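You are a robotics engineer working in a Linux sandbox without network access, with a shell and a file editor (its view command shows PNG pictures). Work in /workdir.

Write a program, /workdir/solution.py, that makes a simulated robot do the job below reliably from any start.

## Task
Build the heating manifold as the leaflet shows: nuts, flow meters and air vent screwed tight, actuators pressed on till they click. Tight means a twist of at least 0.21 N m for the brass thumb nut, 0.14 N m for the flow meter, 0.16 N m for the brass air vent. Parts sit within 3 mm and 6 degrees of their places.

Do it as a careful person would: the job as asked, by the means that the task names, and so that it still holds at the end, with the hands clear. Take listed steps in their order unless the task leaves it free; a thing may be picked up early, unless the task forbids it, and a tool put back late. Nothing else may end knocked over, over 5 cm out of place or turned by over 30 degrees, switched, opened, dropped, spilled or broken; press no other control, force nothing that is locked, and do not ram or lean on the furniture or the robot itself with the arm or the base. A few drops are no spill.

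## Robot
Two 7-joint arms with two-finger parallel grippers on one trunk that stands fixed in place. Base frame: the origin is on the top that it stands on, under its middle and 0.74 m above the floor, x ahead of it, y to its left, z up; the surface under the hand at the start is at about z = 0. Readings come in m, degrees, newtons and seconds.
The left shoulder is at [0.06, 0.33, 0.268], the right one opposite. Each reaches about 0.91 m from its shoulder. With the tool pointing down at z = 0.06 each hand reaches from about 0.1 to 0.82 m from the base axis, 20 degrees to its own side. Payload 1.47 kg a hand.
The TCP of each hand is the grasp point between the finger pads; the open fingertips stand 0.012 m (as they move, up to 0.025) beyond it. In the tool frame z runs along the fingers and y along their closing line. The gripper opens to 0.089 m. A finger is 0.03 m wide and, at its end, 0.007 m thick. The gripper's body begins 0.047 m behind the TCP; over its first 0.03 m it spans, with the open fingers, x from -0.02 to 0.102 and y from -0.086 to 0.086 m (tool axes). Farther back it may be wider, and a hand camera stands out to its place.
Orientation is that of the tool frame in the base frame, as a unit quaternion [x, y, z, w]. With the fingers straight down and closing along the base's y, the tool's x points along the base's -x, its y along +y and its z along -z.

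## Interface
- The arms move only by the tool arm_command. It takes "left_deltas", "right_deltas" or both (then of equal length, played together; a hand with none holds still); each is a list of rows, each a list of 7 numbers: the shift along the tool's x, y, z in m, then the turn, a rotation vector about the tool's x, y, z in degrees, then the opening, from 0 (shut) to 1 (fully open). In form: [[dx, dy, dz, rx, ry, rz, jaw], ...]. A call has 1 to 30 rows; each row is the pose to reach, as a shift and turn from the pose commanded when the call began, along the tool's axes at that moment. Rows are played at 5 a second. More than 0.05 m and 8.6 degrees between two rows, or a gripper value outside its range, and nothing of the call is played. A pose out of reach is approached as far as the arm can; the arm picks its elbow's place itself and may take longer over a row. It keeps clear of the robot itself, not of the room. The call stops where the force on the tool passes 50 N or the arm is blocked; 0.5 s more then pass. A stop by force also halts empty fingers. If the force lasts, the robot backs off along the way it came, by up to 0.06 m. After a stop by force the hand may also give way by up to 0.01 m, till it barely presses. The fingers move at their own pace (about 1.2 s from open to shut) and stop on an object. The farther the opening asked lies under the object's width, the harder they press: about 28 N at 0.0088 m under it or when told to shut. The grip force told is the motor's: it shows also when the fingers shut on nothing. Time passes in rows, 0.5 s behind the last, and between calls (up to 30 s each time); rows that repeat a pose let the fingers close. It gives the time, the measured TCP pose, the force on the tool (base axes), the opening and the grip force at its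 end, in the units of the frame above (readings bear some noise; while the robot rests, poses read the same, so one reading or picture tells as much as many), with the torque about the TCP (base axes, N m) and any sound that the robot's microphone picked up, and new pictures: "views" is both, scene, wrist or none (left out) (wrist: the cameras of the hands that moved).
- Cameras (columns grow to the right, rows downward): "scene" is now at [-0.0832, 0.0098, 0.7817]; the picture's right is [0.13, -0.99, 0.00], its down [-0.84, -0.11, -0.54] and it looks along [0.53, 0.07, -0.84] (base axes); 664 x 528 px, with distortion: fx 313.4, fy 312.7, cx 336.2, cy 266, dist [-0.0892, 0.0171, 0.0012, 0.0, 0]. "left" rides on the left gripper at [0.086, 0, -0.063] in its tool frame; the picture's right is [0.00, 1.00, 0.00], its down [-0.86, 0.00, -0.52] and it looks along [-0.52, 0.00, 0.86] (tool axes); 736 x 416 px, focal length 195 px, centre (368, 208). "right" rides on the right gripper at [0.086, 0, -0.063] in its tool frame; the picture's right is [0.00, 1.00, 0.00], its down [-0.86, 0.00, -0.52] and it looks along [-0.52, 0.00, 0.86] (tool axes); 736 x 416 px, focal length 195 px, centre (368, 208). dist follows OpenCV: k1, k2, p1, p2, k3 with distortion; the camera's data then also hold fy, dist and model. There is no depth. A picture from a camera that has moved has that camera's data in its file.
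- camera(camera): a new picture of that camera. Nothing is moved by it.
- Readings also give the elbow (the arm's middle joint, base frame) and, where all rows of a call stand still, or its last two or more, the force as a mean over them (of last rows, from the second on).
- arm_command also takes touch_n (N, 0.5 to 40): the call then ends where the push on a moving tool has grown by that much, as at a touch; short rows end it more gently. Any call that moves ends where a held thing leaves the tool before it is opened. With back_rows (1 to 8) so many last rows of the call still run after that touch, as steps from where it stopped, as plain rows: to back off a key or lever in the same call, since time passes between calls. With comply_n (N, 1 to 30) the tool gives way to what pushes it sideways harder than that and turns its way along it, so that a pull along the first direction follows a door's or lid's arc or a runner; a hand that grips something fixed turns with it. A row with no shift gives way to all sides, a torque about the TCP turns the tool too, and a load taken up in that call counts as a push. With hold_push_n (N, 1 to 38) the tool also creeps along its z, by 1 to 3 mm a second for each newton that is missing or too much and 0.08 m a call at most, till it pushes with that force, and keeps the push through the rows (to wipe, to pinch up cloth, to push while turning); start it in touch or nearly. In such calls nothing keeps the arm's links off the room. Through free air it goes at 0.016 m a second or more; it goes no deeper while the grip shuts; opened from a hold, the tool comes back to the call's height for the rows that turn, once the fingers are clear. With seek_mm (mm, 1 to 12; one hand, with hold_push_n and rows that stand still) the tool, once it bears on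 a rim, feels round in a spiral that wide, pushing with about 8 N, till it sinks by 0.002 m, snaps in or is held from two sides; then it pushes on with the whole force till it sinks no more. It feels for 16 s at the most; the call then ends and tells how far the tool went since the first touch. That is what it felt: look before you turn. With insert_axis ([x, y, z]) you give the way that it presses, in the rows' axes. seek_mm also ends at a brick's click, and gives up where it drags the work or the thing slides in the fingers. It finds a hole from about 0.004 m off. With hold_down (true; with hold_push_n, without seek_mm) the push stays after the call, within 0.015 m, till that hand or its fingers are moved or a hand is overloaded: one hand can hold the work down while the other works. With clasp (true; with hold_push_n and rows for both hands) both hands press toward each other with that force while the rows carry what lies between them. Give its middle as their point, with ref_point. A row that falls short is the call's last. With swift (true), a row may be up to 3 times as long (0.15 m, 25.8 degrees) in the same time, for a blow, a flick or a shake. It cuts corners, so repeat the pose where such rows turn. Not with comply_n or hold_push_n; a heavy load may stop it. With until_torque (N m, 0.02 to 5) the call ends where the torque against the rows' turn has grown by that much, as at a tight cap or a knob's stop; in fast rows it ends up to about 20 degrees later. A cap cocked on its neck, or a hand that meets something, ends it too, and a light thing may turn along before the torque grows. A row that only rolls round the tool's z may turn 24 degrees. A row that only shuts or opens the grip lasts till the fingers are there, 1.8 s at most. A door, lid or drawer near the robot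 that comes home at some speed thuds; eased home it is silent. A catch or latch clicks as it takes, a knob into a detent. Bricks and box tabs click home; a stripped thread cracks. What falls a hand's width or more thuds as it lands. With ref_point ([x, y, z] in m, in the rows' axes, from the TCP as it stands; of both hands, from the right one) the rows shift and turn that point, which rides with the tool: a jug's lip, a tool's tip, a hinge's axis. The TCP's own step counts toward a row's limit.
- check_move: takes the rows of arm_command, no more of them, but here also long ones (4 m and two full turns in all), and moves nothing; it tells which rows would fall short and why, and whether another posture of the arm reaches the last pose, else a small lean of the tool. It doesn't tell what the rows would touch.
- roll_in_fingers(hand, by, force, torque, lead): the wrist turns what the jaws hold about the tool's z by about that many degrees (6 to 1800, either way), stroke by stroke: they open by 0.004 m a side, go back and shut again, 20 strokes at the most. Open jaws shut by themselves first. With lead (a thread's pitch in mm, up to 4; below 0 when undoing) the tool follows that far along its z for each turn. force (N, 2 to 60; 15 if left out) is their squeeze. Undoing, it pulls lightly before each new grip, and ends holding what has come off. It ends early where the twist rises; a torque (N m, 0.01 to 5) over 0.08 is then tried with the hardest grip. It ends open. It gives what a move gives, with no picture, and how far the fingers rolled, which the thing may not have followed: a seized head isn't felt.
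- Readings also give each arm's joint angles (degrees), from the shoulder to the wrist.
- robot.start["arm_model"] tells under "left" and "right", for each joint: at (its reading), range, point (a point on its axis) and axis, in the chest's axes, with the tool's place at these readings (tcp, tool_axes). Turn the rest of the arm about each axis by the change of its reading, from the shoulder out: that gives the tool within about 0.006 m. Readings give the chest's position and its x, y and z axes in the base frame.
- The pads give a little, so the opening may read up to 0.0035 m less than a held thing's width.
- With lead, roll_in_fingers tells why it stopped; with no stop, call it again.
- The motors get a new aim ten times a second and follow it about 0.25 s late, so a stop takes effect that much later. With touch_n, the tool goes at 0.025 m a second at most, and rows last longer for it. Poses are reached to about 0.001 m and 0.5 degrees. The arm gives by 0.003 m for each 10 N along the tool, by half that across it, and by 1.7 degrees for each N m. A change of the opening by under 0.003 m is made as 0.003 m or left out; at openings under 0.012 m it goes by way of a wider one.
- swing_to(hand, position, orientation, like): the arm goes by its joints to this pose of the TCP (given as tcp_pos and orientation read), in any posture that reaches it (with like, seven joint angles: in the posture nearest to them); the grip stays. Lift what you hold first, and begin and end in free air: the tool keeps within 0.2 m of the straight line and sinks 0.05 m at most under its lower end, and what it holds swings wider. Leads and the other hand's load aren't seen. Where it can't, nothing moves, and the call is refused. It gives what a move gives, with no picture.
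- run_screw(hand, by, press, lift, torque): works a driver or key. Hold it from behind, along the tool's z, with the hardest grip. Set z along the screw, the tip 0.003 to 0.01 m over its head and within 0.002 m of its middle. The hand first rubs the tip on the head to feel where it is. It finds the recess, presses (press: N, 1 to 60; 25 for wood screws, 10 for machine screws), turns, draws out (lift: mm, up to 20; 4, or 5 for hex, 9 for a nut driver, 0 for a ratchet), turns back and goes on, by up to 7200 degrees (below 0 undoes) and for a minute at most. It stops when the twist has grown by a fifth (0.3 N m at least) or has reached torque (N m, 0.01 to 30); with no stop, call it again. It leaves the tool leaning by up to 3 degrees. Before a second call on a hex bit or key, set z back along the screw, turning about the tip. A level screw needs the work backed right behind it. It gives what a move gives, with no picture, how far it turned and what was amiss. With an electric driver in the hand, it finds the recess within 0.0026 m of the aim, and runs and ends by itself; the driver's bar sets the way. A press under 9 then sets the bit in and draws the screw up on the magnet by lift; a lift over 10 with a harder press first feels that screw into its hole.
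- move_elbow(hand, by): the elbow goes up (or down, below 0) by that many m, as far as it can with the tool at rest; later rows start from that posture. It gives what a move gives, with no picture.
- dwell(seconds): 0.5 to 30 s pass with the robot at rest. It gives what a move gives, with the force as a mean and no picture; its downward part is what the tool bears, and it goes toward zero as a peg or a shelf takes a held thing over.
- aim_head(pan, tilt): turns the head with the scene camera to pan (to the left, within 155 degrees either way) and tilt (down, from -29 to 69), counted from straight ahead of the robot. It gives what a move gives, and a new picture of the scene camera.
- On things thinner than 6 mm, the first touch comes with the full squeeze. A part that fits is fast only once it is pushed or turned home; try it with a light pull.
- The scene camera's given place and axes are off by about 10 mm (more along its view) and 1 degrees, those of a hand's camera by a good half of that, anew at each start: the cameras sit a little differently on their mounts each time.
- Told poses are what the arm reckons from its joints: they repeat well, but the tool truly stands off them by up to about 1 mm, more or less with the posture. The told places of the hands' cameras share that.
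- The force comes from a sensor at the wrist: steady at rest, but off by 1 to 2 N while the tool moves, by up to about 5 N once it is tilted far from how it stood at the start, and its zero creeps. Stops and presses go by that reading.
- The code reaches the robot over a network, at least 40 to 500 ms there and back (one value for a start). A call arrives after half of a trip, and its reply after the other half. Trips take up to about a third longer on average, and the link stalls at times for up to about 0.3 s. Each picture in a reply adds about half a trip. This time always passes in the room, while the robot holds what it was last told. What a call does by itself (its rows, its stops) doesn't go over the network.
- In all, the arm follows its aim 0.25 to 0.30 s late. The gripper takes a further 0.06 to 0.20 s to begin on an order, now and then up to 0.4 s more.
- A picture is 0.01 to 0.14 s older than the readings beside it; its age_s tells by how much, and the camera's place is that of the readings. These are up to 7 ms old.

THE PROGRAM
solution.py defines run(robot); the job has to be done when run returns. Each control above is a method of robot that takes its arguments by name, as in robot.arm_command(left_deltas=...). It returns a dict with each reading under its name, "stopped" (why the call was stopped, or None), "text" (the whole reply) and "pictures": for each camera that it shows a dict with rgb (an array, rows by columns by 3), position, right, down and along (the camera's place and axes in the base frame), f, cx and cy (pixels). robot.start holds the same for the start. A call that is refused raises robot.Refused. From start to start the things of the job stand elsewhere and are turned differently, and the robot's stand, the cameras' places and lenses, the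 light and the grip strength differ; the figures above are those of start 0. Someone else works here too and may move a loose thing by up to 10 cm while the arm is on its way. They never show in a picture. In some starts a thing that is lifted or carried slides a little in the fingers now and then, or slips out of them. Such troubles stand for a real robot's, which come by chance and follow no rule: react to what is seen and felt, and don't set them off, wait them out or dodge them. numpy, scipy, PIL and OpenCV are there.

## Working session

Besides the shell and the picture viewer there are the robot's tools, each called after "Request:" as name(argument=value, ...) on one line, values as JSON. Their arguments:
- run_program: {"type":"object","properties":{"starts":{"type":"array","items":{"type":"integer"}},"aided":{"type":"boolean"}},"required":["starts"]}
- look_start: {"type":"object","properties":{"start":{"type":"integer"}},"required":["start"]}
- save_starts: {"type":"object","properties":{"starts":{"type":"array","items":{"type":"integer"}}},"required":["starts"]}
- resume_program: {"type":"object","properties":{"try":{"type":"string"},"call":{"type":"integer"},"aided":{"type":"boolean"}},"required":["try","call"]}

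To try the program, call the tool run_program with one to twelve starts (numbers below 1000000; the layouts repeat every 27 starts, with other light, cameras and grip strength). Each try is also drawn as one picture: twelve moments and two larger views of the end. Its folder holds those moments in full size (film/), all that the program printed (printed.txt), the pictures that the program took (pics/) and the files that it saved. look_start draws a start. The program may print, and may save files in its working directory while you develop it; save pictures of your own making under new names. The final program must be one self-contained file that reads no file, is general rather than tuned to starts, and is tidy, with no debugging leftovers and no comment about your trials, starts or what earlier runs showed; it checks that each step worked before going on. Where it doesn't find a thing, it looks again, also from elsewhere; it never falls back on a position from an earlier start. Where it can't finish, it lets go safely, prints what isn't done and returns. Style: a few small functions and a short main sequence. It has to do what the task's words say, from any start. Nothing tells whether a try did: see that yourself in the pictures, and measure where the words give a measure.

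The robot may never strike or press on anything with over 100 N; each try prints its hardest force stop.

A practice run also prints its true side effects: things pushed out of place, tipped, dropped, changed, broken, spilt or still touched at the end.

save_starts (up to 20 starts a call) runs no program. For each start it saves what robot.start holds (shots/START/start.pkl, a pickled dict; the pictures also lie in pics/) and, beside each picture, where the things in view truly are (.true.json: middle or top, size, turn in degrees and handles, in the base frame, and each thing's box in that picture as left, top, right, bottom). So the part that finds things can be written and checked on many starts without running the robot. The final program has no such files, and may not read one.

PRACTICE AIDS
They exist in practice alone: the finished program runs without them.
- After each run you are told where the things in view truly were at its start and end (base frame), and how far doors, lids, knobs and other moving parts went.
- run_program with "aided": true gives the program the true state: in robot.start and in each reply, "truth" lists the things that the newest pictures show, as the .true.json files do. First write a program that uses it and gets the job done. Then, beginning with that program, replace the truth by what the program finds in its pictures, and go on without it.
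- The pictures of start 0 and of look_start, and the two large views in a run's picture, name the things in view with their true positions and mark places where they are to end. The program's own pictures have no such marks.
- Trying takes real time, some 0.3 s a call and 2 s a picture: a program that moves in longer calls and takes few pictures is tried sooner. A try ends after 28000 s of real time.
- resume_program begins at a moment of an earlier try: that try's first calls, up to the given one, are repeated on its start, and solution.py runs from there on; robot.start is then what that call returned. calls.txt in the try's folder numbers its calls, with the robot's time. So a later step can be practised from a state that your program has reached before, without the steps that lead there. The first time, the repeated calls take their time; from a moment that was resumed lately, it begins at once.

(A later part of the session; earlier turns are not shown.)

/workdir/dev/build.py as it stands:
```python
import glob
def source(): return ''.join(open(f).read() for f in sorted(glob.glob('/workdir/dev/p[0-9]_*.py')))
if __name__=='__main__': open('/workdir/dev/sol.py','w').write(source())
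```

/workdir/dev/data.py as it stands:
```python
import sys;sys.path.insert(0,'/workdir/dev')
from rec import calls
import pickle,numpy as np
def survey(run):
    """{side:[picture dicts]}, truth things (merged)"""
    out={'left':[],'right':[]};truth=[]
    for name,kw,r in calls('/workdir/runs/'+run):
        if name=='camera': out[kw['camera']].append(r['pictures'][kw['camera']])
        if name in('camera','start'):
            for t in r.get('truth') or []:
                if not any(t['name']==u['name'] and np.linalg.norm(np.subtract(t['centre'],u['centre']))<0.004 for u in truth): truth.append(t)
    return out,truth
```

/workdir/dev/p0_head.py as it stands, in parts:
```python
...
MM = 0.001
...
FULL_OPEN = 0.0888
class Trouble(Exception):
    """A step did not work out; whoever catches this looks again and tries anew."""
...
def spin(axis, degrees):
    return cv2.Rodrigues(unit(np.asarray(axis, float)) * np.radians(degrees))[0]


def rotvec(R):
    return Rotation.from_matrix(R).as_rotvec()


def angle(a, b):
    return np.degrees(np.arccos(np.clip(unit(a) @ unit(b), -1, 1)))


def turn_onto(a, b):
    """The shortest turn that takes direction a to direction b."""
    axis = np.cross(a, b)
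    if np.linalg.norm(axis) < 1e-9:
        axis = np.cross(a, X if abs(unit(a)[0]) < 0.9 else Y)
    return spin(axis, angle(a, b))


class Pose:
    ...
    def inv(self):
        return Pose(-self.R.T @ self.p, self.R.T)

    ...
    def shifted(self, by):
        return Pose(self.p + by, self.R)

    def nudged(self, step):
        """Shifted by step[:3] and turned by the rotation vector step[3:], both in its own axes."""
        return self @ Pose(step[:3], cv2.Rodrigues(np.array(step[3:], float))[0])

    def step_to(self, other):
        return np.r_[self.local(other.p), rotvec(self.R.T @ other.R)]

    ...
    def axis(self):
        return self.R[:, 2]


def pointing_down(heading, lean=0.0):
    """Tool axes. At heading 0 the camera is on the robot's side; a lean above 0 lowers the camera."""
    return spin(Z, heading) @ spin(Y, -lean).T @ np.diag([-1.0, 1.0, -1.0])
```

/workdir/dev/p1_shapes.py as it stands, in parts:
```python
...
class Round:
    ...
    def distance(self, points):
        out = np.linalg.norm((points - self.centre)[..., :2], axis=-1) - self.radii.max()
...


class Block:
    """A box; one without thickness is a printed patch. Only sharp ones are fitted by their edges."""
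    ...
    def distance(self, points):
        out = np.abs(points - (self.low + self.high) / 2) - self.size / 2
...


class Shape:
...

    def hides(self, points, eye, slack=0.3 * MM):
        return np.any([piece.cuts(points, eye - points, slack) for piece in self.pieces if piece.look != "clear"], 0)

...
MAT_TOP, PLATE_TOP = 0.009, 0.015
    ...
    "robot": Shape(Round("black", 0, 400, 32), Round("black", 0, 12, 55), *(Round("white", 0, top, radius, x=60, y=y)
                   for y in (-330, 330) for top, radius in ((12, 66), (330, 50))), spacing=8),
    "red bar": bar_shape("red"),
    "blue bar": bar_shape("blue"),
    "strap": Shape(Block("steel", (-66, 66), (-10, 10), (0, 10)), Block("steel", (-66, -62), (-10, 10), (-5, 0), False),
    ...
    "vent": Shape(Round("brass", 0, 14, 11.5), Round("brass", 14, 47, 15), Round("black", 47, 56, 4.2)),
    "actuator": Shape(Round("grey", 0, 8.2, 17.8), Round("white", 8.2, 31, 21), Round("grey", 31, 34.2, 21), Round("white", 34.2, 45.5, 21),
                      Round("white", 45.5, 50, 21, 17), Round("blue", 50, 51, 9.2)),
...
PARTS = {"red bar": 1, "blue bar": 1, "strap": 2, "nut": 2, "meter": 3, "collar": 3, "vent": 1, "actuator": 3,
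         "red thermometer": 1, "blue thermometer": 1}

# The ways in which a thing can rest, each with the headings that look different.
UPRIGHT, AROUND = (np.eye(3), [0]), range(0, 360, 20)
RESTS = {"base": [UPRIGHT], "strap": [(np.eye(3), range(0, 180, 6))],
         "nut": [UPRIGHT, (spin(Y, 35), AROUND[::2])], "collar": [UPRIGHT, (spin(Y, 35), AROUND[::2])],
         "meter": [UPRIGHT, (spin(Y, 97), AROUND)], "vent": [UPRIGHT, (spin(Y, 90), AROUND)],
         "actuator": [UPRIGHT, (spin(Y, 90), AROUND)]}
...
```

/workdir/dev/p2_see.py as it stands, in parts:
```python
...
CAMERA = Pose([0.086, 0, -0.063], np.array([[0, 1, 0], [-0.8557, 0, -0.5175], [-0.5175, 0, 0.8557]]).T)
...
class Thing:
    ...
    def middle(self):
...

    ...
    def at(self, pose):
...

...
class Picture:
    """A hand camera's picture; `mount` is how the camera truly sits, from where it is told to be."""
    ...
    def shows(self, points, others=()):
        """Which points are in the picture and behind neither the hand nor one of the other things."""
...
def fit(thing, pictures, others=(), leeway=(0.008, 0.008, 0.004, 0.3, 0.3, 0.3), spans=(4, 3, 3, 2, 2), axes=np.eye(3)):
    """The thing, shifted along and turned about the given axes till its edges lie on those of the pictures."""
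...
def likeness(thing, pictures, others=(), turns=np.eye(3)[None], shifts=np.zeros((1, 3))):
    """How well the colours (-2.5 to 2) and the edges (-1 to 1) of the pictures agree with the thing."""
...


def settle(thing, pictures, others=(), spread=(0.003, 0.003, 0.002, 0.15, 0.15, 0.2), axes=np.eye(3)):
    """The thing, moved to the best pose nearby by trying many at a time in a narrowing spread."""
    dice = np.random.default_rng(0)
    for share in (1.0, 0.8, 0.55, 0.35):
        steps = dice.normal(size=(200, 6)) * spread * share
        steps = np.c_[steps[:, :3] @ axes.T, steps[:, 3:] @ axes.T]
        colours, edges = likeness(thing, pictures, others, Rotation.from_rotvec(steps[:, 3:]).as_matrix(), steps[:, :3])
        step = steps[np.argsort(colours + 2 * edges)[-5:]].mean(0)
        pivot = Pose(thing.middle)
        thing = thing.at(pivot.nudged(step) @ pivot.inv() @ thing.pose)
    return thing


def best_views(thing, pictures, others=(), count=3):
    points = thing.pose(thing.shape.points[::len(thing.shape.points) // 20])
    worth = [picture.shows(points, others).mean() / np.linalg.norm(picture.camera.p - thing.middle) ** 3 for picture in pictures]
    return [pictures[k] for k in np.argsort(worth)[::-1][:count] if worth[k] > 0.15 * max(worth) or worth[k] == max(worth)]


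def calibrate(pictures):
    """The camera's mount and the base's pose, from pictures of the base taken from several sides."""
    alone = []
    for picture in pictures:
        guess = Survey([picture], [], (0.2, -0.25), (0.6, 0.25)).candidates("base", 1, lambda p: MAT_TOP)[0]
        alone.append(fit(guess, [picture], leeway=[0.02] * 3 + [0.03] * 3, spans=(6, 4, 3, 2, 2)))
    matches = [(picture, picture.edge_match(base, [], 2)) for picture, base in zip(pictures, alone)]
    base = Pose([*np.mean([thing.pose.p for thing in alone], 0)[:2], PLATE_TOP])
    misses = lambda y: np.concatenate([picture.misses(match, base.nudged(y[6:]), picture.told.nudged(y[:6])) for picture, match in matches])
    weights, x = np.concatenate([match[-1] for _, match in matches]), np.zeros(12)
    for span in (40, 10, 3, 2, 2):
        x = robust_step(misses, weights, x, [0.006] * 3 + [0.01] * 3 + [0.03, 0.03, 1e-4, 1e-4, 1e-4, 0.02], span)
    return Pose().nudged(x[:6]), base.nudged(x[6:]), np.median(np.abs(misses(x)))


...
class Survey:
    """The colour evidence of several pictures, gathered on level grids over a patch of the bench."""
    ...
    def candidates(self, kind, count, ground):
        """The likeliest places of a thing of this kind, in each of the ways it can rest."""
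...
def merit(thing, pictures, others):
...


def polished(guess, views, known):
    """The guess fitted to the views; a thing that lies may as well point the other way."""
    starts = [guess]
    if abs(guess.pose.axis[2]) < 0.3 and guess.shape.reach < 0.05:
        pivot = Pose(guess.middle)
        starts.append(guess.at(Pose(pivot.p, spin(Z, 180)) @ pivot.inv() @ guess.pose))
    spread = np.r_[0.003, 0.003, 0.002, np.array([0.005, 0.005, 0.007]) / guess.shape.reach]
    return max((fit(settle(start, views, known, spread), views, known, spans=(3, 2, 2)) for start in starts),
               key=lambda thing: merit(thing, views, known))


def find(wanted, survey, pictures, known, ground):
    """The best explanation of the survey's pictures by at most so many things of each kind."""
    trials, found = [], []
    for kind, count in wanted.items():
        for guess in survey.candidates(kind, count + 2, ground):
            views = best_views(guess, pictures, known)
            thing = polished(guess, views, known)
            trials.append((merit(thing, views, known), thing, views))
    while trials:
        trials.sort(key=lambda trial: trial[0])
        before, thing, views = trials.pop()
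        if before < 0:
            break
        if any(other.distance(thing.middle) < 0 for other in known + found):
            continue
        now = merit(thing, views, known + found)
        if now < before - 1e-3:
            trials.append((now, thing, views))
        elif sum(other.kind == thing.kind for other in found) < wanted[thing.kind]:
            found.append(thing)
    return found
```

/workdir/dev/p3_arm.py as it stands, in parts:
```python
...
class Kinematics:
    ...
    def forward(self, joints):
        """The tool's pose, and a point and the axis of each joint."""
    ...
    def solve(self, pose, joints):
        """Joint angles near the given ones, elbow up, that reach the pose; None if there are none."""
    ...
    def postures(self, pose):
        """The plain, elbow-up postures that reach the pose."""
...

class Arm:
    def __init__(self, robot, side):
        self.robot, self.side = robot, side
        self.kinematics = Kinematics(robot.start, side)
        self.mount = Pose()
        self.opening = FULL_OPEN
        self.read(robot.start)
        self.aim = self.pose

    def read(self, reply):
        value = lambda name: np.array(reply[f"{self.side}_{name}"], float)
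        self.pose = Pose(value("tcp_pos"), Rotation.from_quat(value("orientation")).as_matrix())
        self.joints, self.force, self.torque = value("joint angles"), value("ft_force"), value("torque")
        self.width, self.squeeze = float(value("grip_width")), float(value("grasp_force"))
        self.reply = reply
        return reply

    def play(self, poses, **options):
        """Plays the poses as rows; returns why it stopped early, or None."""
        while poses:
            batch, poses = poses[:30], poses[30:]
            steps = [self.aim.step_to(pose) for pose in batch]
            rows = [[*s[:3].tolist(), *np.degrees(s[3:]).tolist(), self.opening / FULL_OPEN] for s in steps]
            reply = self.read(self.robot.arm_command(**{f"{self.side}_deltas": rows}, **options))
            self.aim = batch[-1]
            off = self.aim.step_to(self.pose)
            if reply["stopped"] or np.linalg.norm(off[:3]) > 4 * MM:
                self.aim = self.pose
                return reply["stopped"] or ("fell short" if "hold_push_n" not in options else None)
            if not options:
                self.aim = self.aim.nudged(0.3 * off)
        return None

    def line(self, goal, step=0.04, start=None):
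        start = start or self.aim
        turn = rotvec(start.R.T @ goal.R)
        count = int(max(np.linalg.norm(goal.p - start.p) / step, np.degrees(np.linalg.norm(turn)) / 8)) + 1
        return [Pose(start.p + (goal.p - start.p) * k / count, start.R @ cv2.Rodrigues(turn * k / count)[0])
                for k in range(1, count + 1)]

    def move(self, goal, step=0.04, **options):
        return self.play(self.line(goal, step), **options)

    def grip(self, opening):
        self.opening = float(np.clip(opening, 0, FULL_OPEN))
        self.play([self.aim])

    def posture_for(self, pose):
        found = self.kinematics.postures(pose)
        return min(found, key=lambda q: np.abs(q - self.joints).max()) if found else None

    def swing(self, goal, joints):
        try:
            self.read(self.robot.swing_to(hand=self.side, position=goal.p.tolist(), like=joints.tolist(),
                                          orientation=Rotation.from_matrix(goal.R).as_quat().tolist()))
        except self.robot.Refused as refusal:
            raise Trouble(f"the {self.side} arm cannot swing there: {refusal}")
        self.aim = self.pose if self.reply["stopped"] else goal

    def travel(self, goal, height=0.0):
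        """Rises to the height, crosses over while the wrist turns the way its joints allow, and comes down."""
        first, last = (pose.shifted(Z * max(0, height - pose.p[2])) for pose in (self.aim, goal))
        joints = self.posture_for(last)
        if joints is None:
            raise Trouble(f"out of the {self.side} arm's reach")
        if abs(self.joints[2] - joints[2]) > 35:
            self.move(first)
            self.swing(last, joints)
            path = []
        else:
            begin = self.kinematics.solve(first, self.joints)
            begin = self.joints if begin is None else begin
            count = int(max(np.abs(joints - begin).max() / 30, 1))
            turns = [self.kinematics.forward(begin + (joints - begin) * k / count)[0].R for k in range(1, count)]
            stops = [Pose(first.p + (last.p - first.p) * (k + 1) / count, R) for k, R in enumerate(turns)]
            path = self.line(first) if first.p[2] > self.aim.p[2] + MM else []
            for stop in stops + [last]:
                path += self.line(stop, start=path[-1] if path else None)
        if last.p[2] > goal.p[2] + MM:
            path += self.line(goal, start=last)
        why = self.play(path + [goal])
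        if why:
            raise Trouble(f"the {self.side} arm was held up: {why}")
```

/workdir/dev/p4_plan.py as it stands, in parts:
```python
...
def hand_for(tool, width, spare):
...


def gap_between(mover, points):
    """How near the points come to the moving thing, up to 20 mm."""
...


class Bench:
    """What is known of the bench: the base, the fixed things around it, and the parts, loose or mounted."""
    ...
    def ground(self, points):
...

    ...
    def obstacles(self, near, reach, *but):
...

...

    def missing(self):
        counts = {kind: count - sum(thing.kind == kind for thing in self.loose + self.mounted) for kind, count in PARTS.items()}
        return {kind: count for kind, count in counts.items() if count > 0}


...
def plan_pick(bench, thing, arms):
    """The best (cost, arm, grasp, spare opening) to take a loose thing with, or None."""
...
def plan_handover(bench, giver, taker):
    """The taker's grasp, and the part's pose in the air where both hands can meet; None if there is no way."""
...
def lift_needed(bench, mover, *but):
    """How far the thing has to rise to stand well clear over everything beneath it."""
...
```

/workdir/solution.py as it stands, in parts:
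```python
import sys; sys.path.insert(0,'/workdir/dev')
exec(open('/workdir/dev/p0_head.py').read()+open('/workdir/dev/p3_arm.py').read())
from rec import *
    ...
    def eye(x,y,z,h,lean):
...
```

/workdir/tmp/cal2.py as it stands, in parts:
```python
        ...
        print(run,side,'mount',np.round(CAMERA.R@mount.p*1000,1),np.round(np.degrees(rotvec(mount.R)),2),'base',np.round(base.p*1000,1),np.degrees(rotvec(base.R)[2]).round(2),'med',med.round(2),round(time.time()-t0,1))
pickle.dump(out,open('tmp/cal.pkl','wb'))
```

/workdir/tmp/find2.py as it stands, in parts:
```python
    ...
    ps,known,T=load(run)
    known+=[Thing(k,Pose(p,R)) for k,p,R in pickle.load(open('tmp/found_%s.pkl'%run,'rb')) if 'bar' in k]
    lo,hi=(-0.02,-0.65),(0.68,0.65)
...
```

```bash
cd /workdir; python - <<'E'
s=open('dev/p3_arm.py').read()
a=s.index('class Arm:')
s=s[:a]+'''class Arm:
    def __init__(self, robot, side):
        self.robot, self.side, self.sign = robot, side, 1 if side == "left" else -1
        self.kinematics = Kinematics(robot.start, side)
        self.mount, self.opening, self.held = Pose(), FULL_OPEN, None
        self.call("dwell", seconds=0.5)
        self.aim = self.pose

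    def call(self, control, **arguments):
        try:
            self.reply = getattr(self.robot, control)(**arguments)
        except self.robot.Refused as refusal:
            raise Trouble(f"{control} was refused: {refusal}")
        value = lambda name: np.array(self.reply[f"{self.side}_{name}"], float)
        self.pose = Pose(value("tcp_pos"), Rotation.from_quat(value("orientation")).as_matrix())
        self.joints, self.force, self.width = value("joint angles"), value("ft_force"), float(value("grip_width"))
        return self.reply["stopped"]

    def look(self):
        return Picture(self.robot.camera(camera=self.side)["pictures"][self.side], self.width, self.mount)

    def play(self, poses, **options):
        """Plays the poses as rows; returns why it stopped early, or None."""
        while poses:
            batch, poses = poses[:30], poses[30:]
            steps = [self.aim.step_to(pose) for pose in batch]
            rows = [[*s[:3].tolist(), *np.degrees(s[3:]).tolist(), self.opening / FULL_OPEN] for s in steps]
            stopped = self.call("arm_command", **{f"{self.side}_deltas": rows}, **options)
            off = batch[-1].step_to(self.pose)
            if stopped or "hold_push_n" in options or np.linalg.norm(off[:3]) > 5 * MM:
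                self.aim = self.pose
                return stopped or (None if "hold_push_n" in options else "it fell short")
            self.aim = batch[-1].nudged(0.3 * off)
        return None

    def line(self, goal, step=0.04, start=None):
        start = start or self.aim
        turn = rotvec(start.R.T @ goal.R)
        count = int(max(np.linalg.norm(goal.p - start.p) / step, np.degrees(np.linalg.norm(turn)) / 8)) + 1
        return [Pose(start.p + (goal.p - start.p) * k / count, start.R @ cv2.Rodrigues(turn * k / count)[0])
                for k in range(1, count + 1)]

    def follow(self, path):
        if why := self.play(path + path[-1:]):
            raise Trouble(f"the {self.side} arm was held up: {why}")

    def move(self, goal, step=0.03):
        self.follow(self.line(goal, step))

    def feel(self, goal, force):
        """Goes slowly towards the goal till something pushes back; returns how far short of it that was."""
        self.play(self.line(goal, 0.004) + [goal], touch_n=force)
        if self.held and self.width < self.held_width - 4 * MM:
            raise Trouble(f"the {self.held.kind} slipped out")
        return np.linalg.norm(goal.p - self.pose.p)

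    def grip(self, opening):
        self.opening = float(np.clip(opening, 0, FULL_OPEN))
        self.play([self.aim])

    def effort(self, pose):
        """A rough cost of working at this pose: far over on the other side, or with the wrist turned a long way."""
        return 100 * max(0.0, 0.05 - self.sign * pose.p[1]) + 4 * np.linalg.norm(rotvec(self.aim.R.T @ pose.R))

    def reaches(self, pose, back=0.0):
        """Whether the arm can come to the pose from so far behind it."""
        return any(self.kinematics.solve(pose.back(back), joints) is not None for joints in self.kinematics.postures(pose))

    def turn_path(self, first, last):
        """A straight way on which the wrist turns the way round that its joints allow; None if the arm has to swing."""
        found = self.kinematics.postures(last)
        if not found:
            raise Trouble(f"out of the {self.side} arm's reach")
        joints, begin = min(found, key=lambda q: np.abs(q - self.joints).max()), self.kinematics.solve(first, self.joints)
        if begin is None or abs(self.joints[2] - joints[2]) > 45:
            return None, joints
        count, path = int(max(np.abs(joints - begin).max() / 30, 1)), [first]
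        for k in range(1, count + 1):
            R = self.kinematics.forward(begin + (joints - begin) * k / count)[0].R if k < count else last.R
            path += self.line(Pose(first.p + (last.p - first.p) * k / count, R), start=path[-1])
        return path[1:], joints

    def travel(self, goal, height=0.0):
        """Rises to the height, crosses over well away from the robot's own columns, and comes down."""
        up, over = (pose.shifted(Z * max(0, height - pose.p[2])) for pose in (self.aim, goal))
        short = np.linalg.norm(up.p - over.p) < 0.15 and np.linalg.norm(rotvec(up.R.T @ over.R)) < 0.6
        first, last = (pose.shifted(X * max(0, 0.30 - pose.p[0]) * (not short)) for pose in (up, over))
        legs = lambda *stops: [pose for a, b in zip(stops, stops[1:]) if np.linalg.norm(a.p - b.p) > MM for pose in self.line(b, start=a)]
        path, joints = self.turn_path(first, last)
        if path is None:
            self.follow(legs(self.aim, up, first) + [first])
            why = self.call("swing_to", hand=self.side, position=last.p.tolist(), like=joints.tolist(),
                            orientation=Rotation.from_matrix(last.R).as_quat().tolist())
            self.aim = self.pose if why else last
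            self.follow(self.line(last) + legs(last, over, goal))
        else:
            self.follow(legs(self.aim, up, first) + path + legs(last, over, goal))
'''
open('dev/p3_arm.py','w').write(s)
s=open('dev/p0_head.py').read()
s=s.replace('''    def step_to(''','''    def back(self, by):
        return self.shifted(-by * self.axis)

    def step_to(''')
open('dev/p0_head.py','w').write(s)
E
cat > dev/p5_work.py <<'E'


# ---------------------------------------------------------------- looking and handling

def note(*words):
    pass


def eye_at(x, y, z, heading, lean):
    """The tool pose that puts the camera at this place."""
    R = pointing_down(heading, lean)
    return Pose(np.array([x, y, z]) - R @ CAMERA.p, R)


class Cell:
    """Both arms at the bench."""

    def __init__(self, robot):
        self.arms = [Arm(robot, "left"), Arm(robot, "right")]
        self.bench = None

    def other(self, arm):
        return self.arms[arm is self.arms[0]]

    def go(self, arm, goal):
        """Takes the hand to the goal, over everything on the way."""
        sweep = [hand_for(Pose(R=pose.R), arm.width, 0).corners for pose in (arm.aim, goal)]
        sweep = np.vstack(sweep + [Pose(R=pose.R)(arm.held.corners) for pose in (arm.aim, goal) if arm.held])
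        low = sweep[sweep[:, 2] < sweep[:, 2].min() + 0.08]
        points = self.bench.obstacles(goal.p, 2, self.bench.fixed[2])
        way = (goal.p - arm.aim.p)[:2]
        offsets = (points - arm.aim.p)[:, :2]
        aside = np.linalg.norm(offsets - np.clip(offsets @ way / (way @ way + 1e-9), 0, 1)[:, None] * way, axis=1)
        top = points[aside < np.linalg.norm(low[:, :2], axis=1).max() + 0.02, 2].max(initial=PLATE_TOP)
        near = np.linalg.norm(way) < 0.02 and np.linalg.norm(rotvec(arm.aim.R.T @ goal.R)) < 0.3
        arm.travel(goal, 0.0 if near else top + 0.025 - low[:, 2].min())

    def park(self, arm):
        place = Pose([0.33, arm.sign * 0.52, 0.3], pointing_down(-90 * arm.sign))
        if np.linalg.norm(arm.aim.p - place.p) > 0.02:
            self.go(arm, place) if self.bench else arm.travel(place, 0.3)

    def use(self, arm):
        self.park(self.other(arm))
        return arm

    def calibrate(self):
        """Each hand camera looks at the base from four sides; returns these pictures."""
        taken, bases, centre = [], [], np.array([0.4, 0.02])
        for arm in self.arms:
            pictures = []
            for x, y, heading, lean in ((-0.11, 0, 0, 0), (-0.02, 0.08, -90, 12), (0.05, 0, -180, 18), (-0.02, -0.08, -270, 18)):
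                self.use(arm).travel(eye_at(centre[0] + x, centre[1] + arm.sign * y, 0.26, heading * arm.sign, lean))
                pictures.append(arm.look())
                centre = rough_base(pictures[0]).pose.p[:2]
            arm.mount, base, miss = calibrate(pictures)
            note(arm.side, "base", base.p, np.degrees(rotvec(base.R)[2]), "miss", miss)
            if miss > 0.8:
                raise Trouble("the base was not seen clearly")
            for picture in pictures:
                picture.camera = picture.told @ arm.mount
            taken += pictures
            bases.append(base)
        self.bench = Bench(bases[0].nudged(bases[0].step_to(bases[1]) / 2))
        return taken

    def survey(self, pictures=(), shift=0.0):
        """Looks over the whole bench for the loose parts."""
        pictures = list(pictures)
        for arm in self.arms[::-1]:
            for x, y, heading in ((0.17, 0.09, 0), (0.27, 0.27, 0), (0.17, 0.5, -45), (0.33, 0.44, -90), (0.5, 0.45, -90), (0.47, 0.25, -90)):
                try:
                    self.use(arm).travel(eye_at(x + shift, arm.sign * y + shift, 0.27, heading * arm.sign, 12), 0.22)
                    pictures.append(arm.look())
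                except Trouble as trouble:
                    note("survey", x, y, trouble)
        self.bench.loose = []
        self.search(pictures, self.bench.low, self.bench.high)

    def search(self, pictures, low, high):
        """Looks in the pictures for the parts whose places are not known."""
        bench = self.bench
        for bars, cell in ((True, 6 * MM), (False, 3 * MM)):
            wanted = {kind: count for kind, count in bench.missing().items() if ("bar" in kind) == bars}
            for arm in self.arms:
                if arm.held and wanted.get(arm.held.kind):
                    wanted[arm.held.kind] -= 1
            if wanted:
                survey = Survey(pictures, bench.others(), np.maximum(low, bench.low), np.minimum(high, bench.high), cell)
                bench.loose += find(wanted, survey, pictures, bench.others(), bench.ground)

    def inspect(self, arm, thing, tool):
        """Takes two close pictures on the way to a grasp and brings the things there up to date."""
        bench, pictures = self.bench, []
        R = turn_onto(tool.axis, -Z) @ tool.R
        views = [Pose(thing.middle + R @ [x, y, -0.1], R) for x, y in ((-0.1, 0), (-0.05, 0.08), (-0.05, -0.08), (0.05, 0), (0, 0))]
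        views = [view.shifted(Z * lift_needed(bench, hand_for(view, FULL_OPEN, 0))) for view in views[:-1]] + views[-1:]
        robot = bench.fixed[2].corners
        first = next((view for view in views if gap_between(hand_for(view, FULL_OPEN, 0), robot) > 0.015 and arm.reaches(view)), views[-1])
        arm.opening = FULL_OPEN
        for view in (first, views[-1].shifted(Z * lift_needed(bench, hand_for(views[-1], FULL_OPEN, 0)))):
            self.go(arm, view)
            pictures.append(arm.look())
        for old in [near for near in bench.loose if np.linalg.norm(near.middle - thing.middle) < 0.09]:
            others = bench.others(old)
            if old is thing or all(picture.shows(old.corners, others).mean() > 0.7 for picture in pictures):
                new = polished(old, pictures, others, bench.ground)
                bench.loose.remove(old)
                if merit(new, pictures, others) > 0:
                    bench.loose.append(new)
        self.search(pictures, thing.middle[:2] - 0.15 - thing.shape.reach, thing.middle[:2] + 0.15 + thing.shape.reach)
        found = [near for near in bench.loose if near.kind == thing.kind and np.linalg.norm(near.middle - thing.middle) < 0.025]
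        return found[0] if found else None

    def pick(self, kinds):
        """Takes the loose part of these kinds that is the easiest to take; returns the arm that holds it."""
        for _ in range(4):
            plans = [(plan, thing) for thing in self.bench.loose if thing.kind in kinds and (plan := plan_pick(self.bench, thing, self.arms))]
            if not plans:
                break
            (_, arm, grasp, _), thing = min(plans, key=lambda item: item[0][0])
            thing = self.inspect(self.use(arm), thing, thing.pose @ grasp.pose)
            if thing and (plan := plan_pick(self.bench, thing, [arm])):
                self.take(thing, *plan[1:])
                return arm
        raise Trouble(f"no {kinds[0]} found that can be taken")

    def take(self, thing, arm, grasp, spare):
        tool = thing.pose @ grasp.pose
        note("take", thing.kind, arm.side, thing.middle, "lean", angle(thing.pose.axis, Z), "tool", angle(tool.axis, -Z), "cost", grasp.cost)
        arm.opening = min(grasp.width + spare, FULL_OPEN)
        self.go(arm, tool.back(0.055))
        if arm.feel(tool, 8) > 3 * MM:
            raise Trouble(f"the fingers met something above the {thing.kind}")
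        self.close_on(arm, thing, grasp)
        self.bench.loose.remove(thing)
        arm.move(arm.aim.shifted(Z * 0.01), 0.005)
        arm.move(arm.aim.shifted(Z * 0.02).back(0.04), 0.02)
        self.check_hold(arm)

    def close_on(self, arm, thing, grasp):
        arm.grip(grasp.width - 0.011)
        if abs(arm.width - grasp.width + MM) > 3.5 * MM:
            raise Trouble(f"the fingers closed to {arm.width:.4f} m on the {thing.kind}")
        arm.held, arm.held_width, arm.fits = thing.at(grasp.pose.inv()), arm.width, grasp.fits

    def check_hold(self, arm):
        """Looks at how the part sits in the fingers; returns the picture."""
        picture = arm.look()
        thing = arm.held.at(picture.tool @ arm.held.pose)
        swing = min(0.12, 0.004 / thing.shape.reach)
        thing = settle(thing, [picture], (), (0.0015, 0.0002, 0.0015, 0.005, swing, 0.005), picture.tool.R)
        thing = fit(thing, [picture], (), (0.001, 0.0002, 0.001, 0.005, swing / 2, 0.005), (3, 2, 2), picture.tool.R)
        seen = picture.tool.inv() @ thing.pose
        note("hold", arm.held.kind, "moved", (arm.held.at(seen).middle - arm.held.middle) / MM, "turned", angle(seen.axis, arm.held.pose.axis), likeness(thing, [picture]))
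        arm.held = arm.held.at(seen)
        return picture

    def hand_over(self, giver):
        """Passes the part to the other hand, so that it is held in a way from which it can be mounted."""
        taker = self.other(giver)
        plan = plan_handover(self.bench, giver, taker)
        if not plan:
            raise Trouble(f"the {giver.held.kind} cannot be passed on")
        grasp, pose = plan
        self.go(giver, pose @ giver.held.pose.inv())
        taker.opening = min(grasp.width + 0.014, FULL_OPEN)
        taker.travel((pose @ grasp.pose).back(0.07), taker.aim.p[2])
        self.check_hold(giver)
        thing = giver.held.at(giver.pose @ giver.held.pose)
        taker.move((thing.pose @ grasp.pose).back(0.03))
        picture = taker.look()
        giving = [hand_for(giver.pose, giver.width, 0)]
        seen = fit(settle(thing, [picture], giving, (0.0015, 0.0015, 0.001, 0.02, 0.02, 0.02), taker.pose.R), [picture], giving,
                   (0.001, 0.001, 0.0005, 0.02, 0.02, 0.02), (3, 2, 2), taker.pose.R)
        note("handover sees", (seen.middle - thing.middle) @ taker.pose.R / MM, angle(seen.pose.axis, thing.pose.axis), likeness(seen, [picture], giving))
        if taker.feel(thing.pose @ grasp.pose, 6) > 3 * MM:
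            raise Trouble("the hands met when passing a part on")
        self.close_on(taker, thing, grasp)
        note("forces", taker.force, taker.reply[giver.side + "_ft_force"])
        giver.held = None
        giver.grip(giver.width + 0.016)
        giver.move(giver.aim.back(0.07))
        giver.travel(Pose([0.33, giver.sign * 0.52, 0.3], pointing_down(-90 * giver.sign)), giver.aim.p[2] + 0.03)
        self.check_hold(taker)
        return taker

    def fetch(self, *kinds):
        arm = self.pick(kinds)
        return arm if arm.fits else self.hand_over(arm)

    def release(self, arm, spare=0.012):
        thing = arm.held.at(arm.pose @ arm.held.pose)
        arm.held = None
        arm.grip(arm.width + spare)
        return thing
E
python - <<'E'
s=open('/workdir/dev/p2_see.py').read()
s=s.replace('''def calibrate(pictures):
    """The camera's mount and the base's pose, from pictures of the base taken from several sides."""
    alone = []
    for picture in pictures:
        guess = Survey([picture], [], (0.2, -0.25), (0.6, 0.25)).candidates("base", 1, lambda p: MAT_TOP)[0]
        alone.append(fit(guess, [picture], leeway=[0.02] * 3 + [0.03] * 3, spans=(6, 4, 3, 2, 2)))
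''','''def rough_base(picture):
    guesses = Survey([picture], [], (0.15, -0.35), (0.68, 0.35)).candidates("base", 1, lambda points: MAT_TOP)
    if not guesses:
        raise Trouble("the base is not in view")
    return fit(guesses[0], [picture], leeway=[0.02] * 3 + [0.03] * 3, spans=(6, 4, 3, 2, 2))


def calibrate(pictures):
    """The camera's mount and the base's pose, from pictures of the base taken from several sides."""
    alone = [rough_base(picture) for picture in pictures]
''')
a=s.index('def polished(');b=s.index('def find(')
s=s[:a]+'''def at_rest(thing, ground):
    """The thing laid down in the nearest of the ways it can rest on level ground."""
    up = thing.pose.R[2]
    rest = min((rest[2] for rest, _ in RESTS[thing.kind] if angle(rest[2], Z) != LEANING), key=lambda rest: abs(angle(rest, Z) - angle(up, Z)) + rest_turn(thing, rest))
    rest = spin(Z, np.degrees(np.arctan2(up[1], up[0]) - np.arctan2(rest[1], rest[0]))) @ rest if thing.kind in ROUND else rest
    pivot = Pose(thing.middle)
    laid = thing.at(Pose(pivot.p, turn_onto(thing.pose.R @ rest, Z)) @ pivot.inv() @ thing.pose)
    corners = laid.corners
    return laid.at(laid.pose.shifted(Z * (ground(corners) - corners[:, 2]).max()))


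def rest_turn(thing, rest):
    return 0 if thing.kind in ROUND else angle(rest, thing.pose.R[2])


def polished(guess, views, known, ground):
    """The guess fitted to the views. A thing that lies may point the other way; most things rest on level ground."""
    starts = [guess]
    if abs(guess.pose.axis[2]) < 0.5 and guess.kind in ROUND:
        pivot = Pose(guess.middle)
        starts.append(guess.at(Pose(pivot.p, spin(np.cross(np.cross(guess.pose.axis, Z), guess.pose.axis), 180)) @ pivot.inv() @ guess.pose))
    spread = np.r_[0.003, 0.003, 0.002, np.array([0.005, 0.005, 0.007]) / guess.shape.reach]
    if guess.kind not in ROUND:
        spread[3:] = 0.01, 0.01, 0.04
    judge = lambda thing: merit(thing, views, known)
    free = max((fit(settle(start, views, known, spread), views, known, spans=(3, 2, 2)) for start in starts), key=judge)
    level = fit(at_rest(free, ground), views, known, (0.008, 0.008, 0.0005, 0.003, 0.003, 0.3), (3, 2, 2))
    return level if judge(level) > judge(free) - 0.06 * abs(judge(free)) else free


'''+s[b:]
s=s.replace("polished(guess, views, known)\n","polished(guess, views, known, ground)\n")
s=s.replace("if angle(rest[2], Z) != LEANING","if abs(angle(rest[2], Z) - LEANING) > 1")
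open('/workdir/dev/p2_see.py','w').write(s)
s=open('/workdir/dev/p1_shapes.py').read()
s=s.replace("UPRIGHT, AROUND = (np.eye(3), [0]), range(0, 360, 20)","UPRIGHT, AROUND, LEANING = (np.eye(3), [0]), range(0, 360, 20), 35").replace("spin(Y, 35)","spin(Y, LEANING)")
s=s.replace('''
# The ways in which''','''ROUND = set(PARTS) - {"red bar", "blue bar", "strap"}

# The ways in which''')
open('/workdir/dev/p1_shapes.py','w').write(s)
E
cat > tmp/find1.py <<'E'
import sys,time;sys.path.insert(0,'dev')
import build;exec(build.source())
from data import *;from view import *
cal=pickle.load(open('tmp/cal.pkl','rb'))
def load(run):
    S,T=survey(run)
    ps=[Picture(d,FULL_OPEN,Pose(*cal[run,side][:2])) for side in S for d in S[side]]
    return ps,Bench(Pose(*cal[run,'left'][2:])),T
NAMES={'red flow bar':'red bar','blue return bar':'blue bar','clamp strap':'strap','red lock collar':'collar','brass thumb nut':'nut','flow meter':'meter','brass air vent':'vent','white actuator':'actuator'}
def report(bench,ps,T,full=False):
    print('missing',bench.missing());used=[]
    for t in bench.loose:
        tr=[u for u in T if NAMES.get(u['name'],u['name'])==t.kind];u=min(tr,key=lambda u:np.linalg.norm(u['centre']-t.middle)) if tr else None
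        oth=bench.others(t);e=np.linalg.norm(t.middle-u['centre']) if u else 1;dt=abs(angle(t.pose.axis,Z)-u['tilt']) if u else 0
        if full or e>0.003 or dt>6: print('  %-17s'%t.kind,np.round(t.middle*1000).astype(int),'tilt %3d'%angle(t.pose.axis,Z),'col %.2f edge %.2f'%tuple(np.ravel(likeness(t,best_views(t,ps,oth),oth))),*( ('err',np.round((t.middle-u['centre'])*1000,1),u['tilt']) if u else ()))
if __name__=='__main__':
  for run in sys.argv[1:]:
    ps,bench,T=load(run)
    t0=time.time();c=Cell.__new__(Cell);c.bench=bench;c.arms=[]
    c.search(ps,bench.low,bench.high);print(run,round(time.time()-t0,1));report(bench,ps,T)
    pickle.dump([(t.kind,t.pose.p,t.pose.R) for t in bench.loose],open('tmp/found_%s.pkl'%run,'wb'))
E
python tmp/find1.py 009_start3 009_start5 009_start15 009_start6
```

```text
009_start3 25.9
missing {'vent': 1, 'actuator': 2}
  blue bar          [260 224  31] tilt  89 col 1.59 edge 0.38 err [0.8 1.6 1.4] 82
  actuator          [ 409 -278   30] tilt  89 col 1.86 edge 0.51 err [  -3.7 -140.     0. ] 90
009_start5 24.9
missing {}
  actuator          [ 569 -342   30] tilt  90 col 1.85 edge 0.49 err [ 200.9 -174.     0.3] 90
  collar            [ 202 -288   12] tilt  33 col 1.72 edge 0.50 err [ 0.9 -0.5 -1.3] 26
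  actuator          [ 501 -425   30] tilt   6 col 0.93 edge 0.42 err [ 133.2 -257.1   -0. ] 90
  nut               [202 101   9] tilt  49 col 1.76 edge 0.37 err [ 0.7 -0.5 -3.1] 46
009_start15 26.6
missing {'nut': 1, 'actuator': 1}
  actuator          [ 281 -345   30] tilt  90 col 1.80 edge 0.54 err [-91.4  49.3   4.4] 69
  actuator          [ 372 -395   23] tilt  70 col 1.74 edge 0.46 err [-0.  -0.7 -3. ] 69
009_start6 27.3
missing {'red thermometer': 1}
  actuator          [ 548 -427   30] tilt  89 col 1.92 edge 0.58 err [-1.8 -2.5 -0.1] 90
  actuator          [ 547 -367   30] tilt  90 col 1.86 edge 0.49 err [-0.2 -3.2  0.1] 90
  strap             [ 267 -136   20] tilt  12 col 1.88 edge 0.46 err [-1.4 -0.9  2.8] 0
  nut               [428 149  13] tilt  10 col 1.67 edge 0.63 err [ 1.4 -0.3 -2.5] 0
```

```bash
cd /workdir; cat > tmp/find2.py <<'E'
exec(open('tmp/find1.py').read().split("if __name__")[0])
for run,kind in [('009_start3','actuator'),('009_start3','vent'),('009_start15','nut'),('009_start6','red thermometer')]:
    ps,bench,T=load(run)
    bench.loose=[Thing(k,Pose(p,R)) for k,p,R in pickle.load(open('tmp/found_%s.pkl'%run,'rb')) if 'bar' in k]
    sv=Survey(ps,bench.others(),bench.low,bench.high)
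    print(run,kind,[(u['centre'],u['tilt']) for u in T if NAMES.get(u['name'],u['name'])==kind])
    for g in sv.candidates(kind,6,bench.ground)[:9]:
        v=best_views(g,ps,bench.others());t=polished(g,v,bench.others(),bench.ground)
        print('   ',np.round(g.middle*1000).astype(int),int(angle(g.pose.axis,Z)),np.round(t.middle*1000).astype(int),int(angle(t.pose.axis,Z)),len(v),np.ravel(likeness(t,v,bench.others())).round(2),round(merit(t,v,bench.others()),3))
E
python tmp/find2.py
```

```text
009_start3 actuator [([0.413, -0.138, 0.03], 90)]
    [ 409 -129   30] 89 [ 411 -134   29] 135 3 [1.31 0.1 ] -0.099
    [ 409 -279   30] 89 [ 409 -278   30] 89 3 [1.86 0.51] 0.205
    [ 406 -426   21] 89 [ 409 -426   22] 123 2 [1.01 0.2 ] -0.002
    [   1 -306   21] 89 [   6 -311   21] 102 2 [0.6 0.1] -0.101
    [ -2 315  21] 89 [  6 322  21] 89 2 [0.47 0.03] -0.174
    [ -8 306  21] 89 [  1 311  21] 89 3 [-0.07  0.03] -0.17
009_start3 vent [([0.035, -0.094, 0.016], 90)]
    [ 64 -78  28] 0 [ 50 -83  26] 15 3 [1.05 0.13] -0.062
    [ 43 -93  15] 89 [ 38 -95  16] 114 3 [1.77 0.19] -0.005
    [ 55 -90  28] 0 [ 45 -88  27] 35 3 [1.18 0.14] -0.048
    [151 219  28] 0 [144 219  28] 37 3 [-0.23  0.07] -0.111
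    [142 222  28] 0 [138 223  28] 0 3 [-0.15  0.1 ] -0.085
    [ 64 -36  28] 0 [ 61 -33  32] 20 3 [-0.22  0.03] -0.141
    [163 231  37] 0 [163 228  37] 40 3 [-0.62  0.01] -0.158
    [457 441  24] 89 [454 441  25] 110 3 [-0.77  0.31] -0.079
    [280 222  24] 89 [274 224  24] 89 3 [0.1  0.08] -0.099
009_start15 nut [([0.217, 0.293, 0.016], 0), ([0.332, -0.308, 0.016], 0)]
    [ 205 -150   10] 35 [ 202 -148   12] 11 3 [1.51 0.24] 0.023
    [ 394 -324   19] 35 [ 393 -320   16] 0 3 [0.74 0.33] 0.024
    [220 288  19] 35 [217 293  16] 0 3 [1.62 0.6 ] 0.103
    [ 178 -141   10] 35 [ 179 -143    7] 35 3 [1.78 0.08] -0.059
    [ 274 -273   19] 35 [ 275 -270   23] 73 3 [0.9  0.25] 0.022
    [ 331 -309   19] 35 [ 331 -308   16] 0 3 [0.63 0.58] 0.055
    [ 184 -144    7] 0 [ 186 -144   11] 17 3 [1.73 0.09] -0.058
    [217 291  16] 0 [217 293  16] 0 3 [1.63 0.6 ] 0.104
    [ 277 -276   16] 0 [ 276 -273   20] 1 3 [0.72 0.32] 0.023
009_start6 red thermometer [([0.453, -0.375, 0.027], 90)]
    [ 322 -449   21] 53 [ 329 -454   25] 29 2 [0.42 0.6 ] 0.062
    [ 298 -263   25] 179 [ 295 -266   27] 165 3 [0.84 0.21] 0.01
    [304 220  21] 53 [299 233  21] 66 3 [-0.75 -0.01] -0.138
    [292 220  21] 53 [290 230  20] 50 3 [0.   0.39] -0.002
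    [ 451 -383   21] 53 [ 452 -377   26] 87 2 [1.56 0.56] 0.124
    [259 217  21] 53 [249 224  21] 52 3 [-0.01  0.12] -0.054
    [364 277  21] 53 [363 281  24] 60 3 [-0.52  0.09] -0.088
    [ 442 -242   25] 179 [ 442 -245   26] 173 3 [0.91 0.41] 0.057
    [ 217 -479   25] 179 [ 215 -476   25] 179 2 [0.54 0.21] -0.002
```

```bash
cd /workdir; python - <<'E'
s=open('/workdir/dev/p2_see.py').read()
a=s.index('def settle(');b=s.index('def best_views(')
s=s[:a]+'''def settle(thing, pictures, others, spread, axes=np.eye(3), shares=(1.0, 0.8, 0.55, 0.35)):
    """The thing, moved to the best pose nearby by trying many at a time in a narrowing spread."""
    dice = np.random.default_rng(0)
    for share in shares:
        steps = dice.normal(size=(150, 6)) * spread * share
        steps = np.c_[steps[:, :3] @ axes.T, steps[:, 3:] @ axes.T]
        colours, edges = likeness(thing, pictures, others, Rotation.from_rotvec(steps[:, 3:]).as_matrix(), steps[:, :3])
        step = steps[np.argsort(colours + 2 * edges)[-4:]].mean(0)
        thing = thing.moved(Rotation.from_rotvec(step[3:]).as_matrix(), step[:3])
    return thing


'''+s[b:]
s=s.replace('''    def hides(self, points, eye, slack=0.3 * MM):
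        points, eye = self.pose''','''    def moved(self, turn=np.eye(3), shift=0.0):
        """The thing turned about its middle and shifted."""
        return self.at(Pose(self.middle + shift + turn @ (self.pose.p - self.middle), turn @ self.pose.R))

    def hides(self, points, eye, slack=0.3 * MM):
        points, eye = self.pose''')
a=s.index('def at_rest(');b=s.index('def find(')
s=s[:a]+'''def at_rest(thing, ground):
    """The thing laid down in the nearest of the ways it can rest on level ground."""
    up = thing.pose.R[2]
    facing = spin(Z, np.degrees(np.arctan2(up[1], -up[0])) * -(thing.kind in ROUND))
    rests = [facing @ rest[2] for rest, _ in RESTS[thing.kind] if abs(angle(rest[2], Z) - LEANING) > 1]
    laid = thing.moved(turn_onto(thing.pose.R @ max(rests, key=up.dot), Z))
    corners = laid.corners
    return laid.moved(shift=Z * (ground(corners) - corners[:, 2]).max())


def polished(guess, views, known, ground):
    """The guess fitted to the views. A round thing that lies may point another way; most things rest on level ground."""
    judge = lambda thing: merit(thing, views, known)
    turning = np.array([0.005, 0.005, 0.007]) / guess.shape.reach if guess.kind in ROUND else [0.02, 0.02, 0.04]
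    spread, starts = np.r_[0.003, 0.003, 0.002, turning], [guess]
    if guess.kind in ROUND and abs(guess.pose.axis[2]) < 0.5:
        turns = range(0, 360, 45) if guess.kind in ("actuator", "vent") else (0, 180)
        starts = [settle(guess.moved(spin(Z, turn)), views[:2], known, spread * [1, 1, 0.5, 0.3, 0.3, 1], shares=(1.0, 0.7)) for turn in turns]
        starts = sorted(starts, key=judge)[-2:]
    free = max((fit(settle(start, views, known, spread), views, known, spans=(3, 2, 2)) for start in starts), key=judge)
    level = fit(at_rest(free, ground), views, known, (0.008, 0.008, 0.0005, 0.003, 0.003, 0.3), (3, 2, 2))
    return level if judge(level) > judge(free) - 0.06 * abs(judge(free)) else free


'''+s[b:]
s=s.replace('''            views = best_views(guess, pictures, known)
            thing = polished(guess, views, known, ground)
            trials.append((merit(thing, views, known), thing, views))
''','''            near = [other for other in known if other.distance(guess.middle) < guess.shape.reach + 0.12]
            views = best_views(guess, pictures, near)
            if likeness(guess, views, near)[0][0] > -0.2:
                thing = polished(guess, views, near, ground)
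                trials.append((merit(thing, views, known), thing, views))
''').replace("survey.candidates(kind, count + 2, ground)","survey.candidates(kind, count + 1, ground)")
open('/workdir/dev/p2_see.py','w').write(s)
s=open('/workdir/dev/p1_shapes.py').read()
s=s.replace('''for top, radius in ((12, 66), (330, 50))), spacing=8),''','''for top, radius in ((12, 66), (330, 50))),
                   *(Block("white", (-40, 20), (y - 30, y + 30), (0, 70)) for y in (-330, 330)), spacing=8),''')
open('/workdir/dev/p1_shapes.py','w').write(s)
s=open('/workdir/dev/p5_work.py').read()
a=s.index('        for bars, cell in ((True');b=s.index('    def inspect(')
s=s[:a]+'''        for bars, cell in ((True, 6 * MM), (False, 3 * MM)):
            while wanted := {kind: count for kind, count in bench.missing(self.arms).items() if ("bar" in kind) == bars}:
                survey = Survey(pictures, bench.others(), np.maximum(low, bench.low), np.minimum(high, bench.high), cell)
                found = find(wanted, survey, pictures, bench.others(), bench.ground)
                bench.loose += found
                if not found:
                    break

'''+s[b:]
open('/workdir/dev/p5_work.py','w').write(s)
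s=open('/workdir/dev/p4_plan.py').read()
s=s.replace('''    def missing(self):
        counts = {kind: count - sum(thing.kind == kind for thing in self.loose + self.mounted) for kind, count in PARTS.items()}
''','''    def missing(self, arms=()):
        known = self.loose + self.mounted + [arm.held for arm in arms if arm.held]
        counts = {kind: count - sum(thing.kind == kind for thing in known) for kind, count in PARTS.items()}
''')
open('/workdir/dev/p4_plan.py','w').write(s)
E
python -m cProfile -s tottime tmp/find1.py 009_start3 009_start5 009_start15 009_start6 | head -48 | cut -c1-130
```

```text
009_start3 31.4
missing {'collar': 1, 'actuator': 1}
  actuator          [ 409 -278   30] tilt  89 col 1.87 edge 0.51 err [  -3.7 -140.1    0. ] 90
009_start5 23.4
missing {}
  actuator          [ 569 -342   30] tilt  90 col 1.84 edge 0.50 err [ 2.008e+02 -1.740e+02  2.000e-01] 90
  actuator          [ 501 -425   30] tilt   3 col 0.95 edge 0.43 err [ 1.331e+02 -2.572e+02  1.000e-01] 90
009_start15 24.6
missing {}
  actuator          [ 536 -201   29] tilt  90 col 1.84 edge 0.54 err [164.5 192.8   3.4] 69
  actuator          [ 281 -345   30] tilt  90 col 1.80 edge 0.55 err [-91.4  49.3   4.4] 69
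009_start6 23.2
missing {}
  actuator          [ 548 -427   30] tilt  89 col 1.89 edge 0.59 err [-1.8 -2.5 -0.1] 90
  actuator          [ 547 -367   30] tilt  90 col 1.87 edge 0.49 err [-0.2 -3.2  0.1] 90
  red thermometer   [ 328 -456   25] tilt  28 col -0.63 edge 0.63 err [-124.9  -81.4   -2.4] 90
         50032481 function calls (49993969 primitive calls) in 106.157 seconds

   Ordered by: internal time

   ncalls  tottime  percall  cumtime  percall filename:lineno(function)
  4455159   24.628    0.000   24.628    0.000 {method 'reduce' of 'numpy.ufunc' objects}
     6966   22.377    0.003   49.297    0.007 <string>:621(scores)
   284625    6.311    0.000   13.086    0.000 <string>:133(span)
   446110    4.961    0.000   16.397    0.000 <string>:191(cuts)
    94507    4.398    0.000    6.503    0.000 <string>:449(project)
  1350122    3.532    0.000    9.144    0.000 <string>:610(level)
   291483    2.793    0.000    2.824    0.000 <string>:58(local)
   278769    2.791    0.000   17.422    0.000 <string>:139(cuts)
    73518    2.567    0.000   36.943    0.001 <string>:225(hides)
    17334    1.982    0.000    9.649    0.001 <string>:474(lookup)
     7619    1.693    0.000   31.999    0.004 <string>:511(agreement)
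   468713    1.657    0.000    4.358    0.000 _linalg.py:2623(norm)
    21530    1.607    0.000    1.607    0.000 _methods.py:98(_clip)
    15238    1.503    0.000    1.511    0.000 <string>:514(<lambda>)
    87459    1.123    0.000    2.098    0.000 <string>:151(distance)
8144310/8129702    1.029    0.000   19.812    0.000 {built-in method builtins.max}
    80556    1.011    0.000    3.114    0.000 numeric.py:1556(cross)
    80248    0.942    0.000   28.717    0.000 <string>:413(hides)
    91432    0.932    0.000    2.482    0.000 <string>:197(distance)
   546794    0.873    0.000    1.357    0.000 numeric.py:1420(normalize_axis_tuple)
       46    0.790    0.017   50.652    1.101 <string>:638(candidates)
    44640    0.733    0.000    2.034    0.000 <string>:106(limbs)
   181407    0.652    0.000    2.284    0.000 <string>:21(unit)
  1235825    0.632    0.000    0.632    0.000 {built-in method numpy.array}
   273365    0.605    0.000    2.235    0.000 numeric.py:1482(moveaxis)
  1675307    0.556    0.000    6.863    0.000 {method 'min' of 'numpy.ndarray' objects}
  2719664    0.445    0.000    0.445    0.000 {method 'index' of 'list' objects}
```

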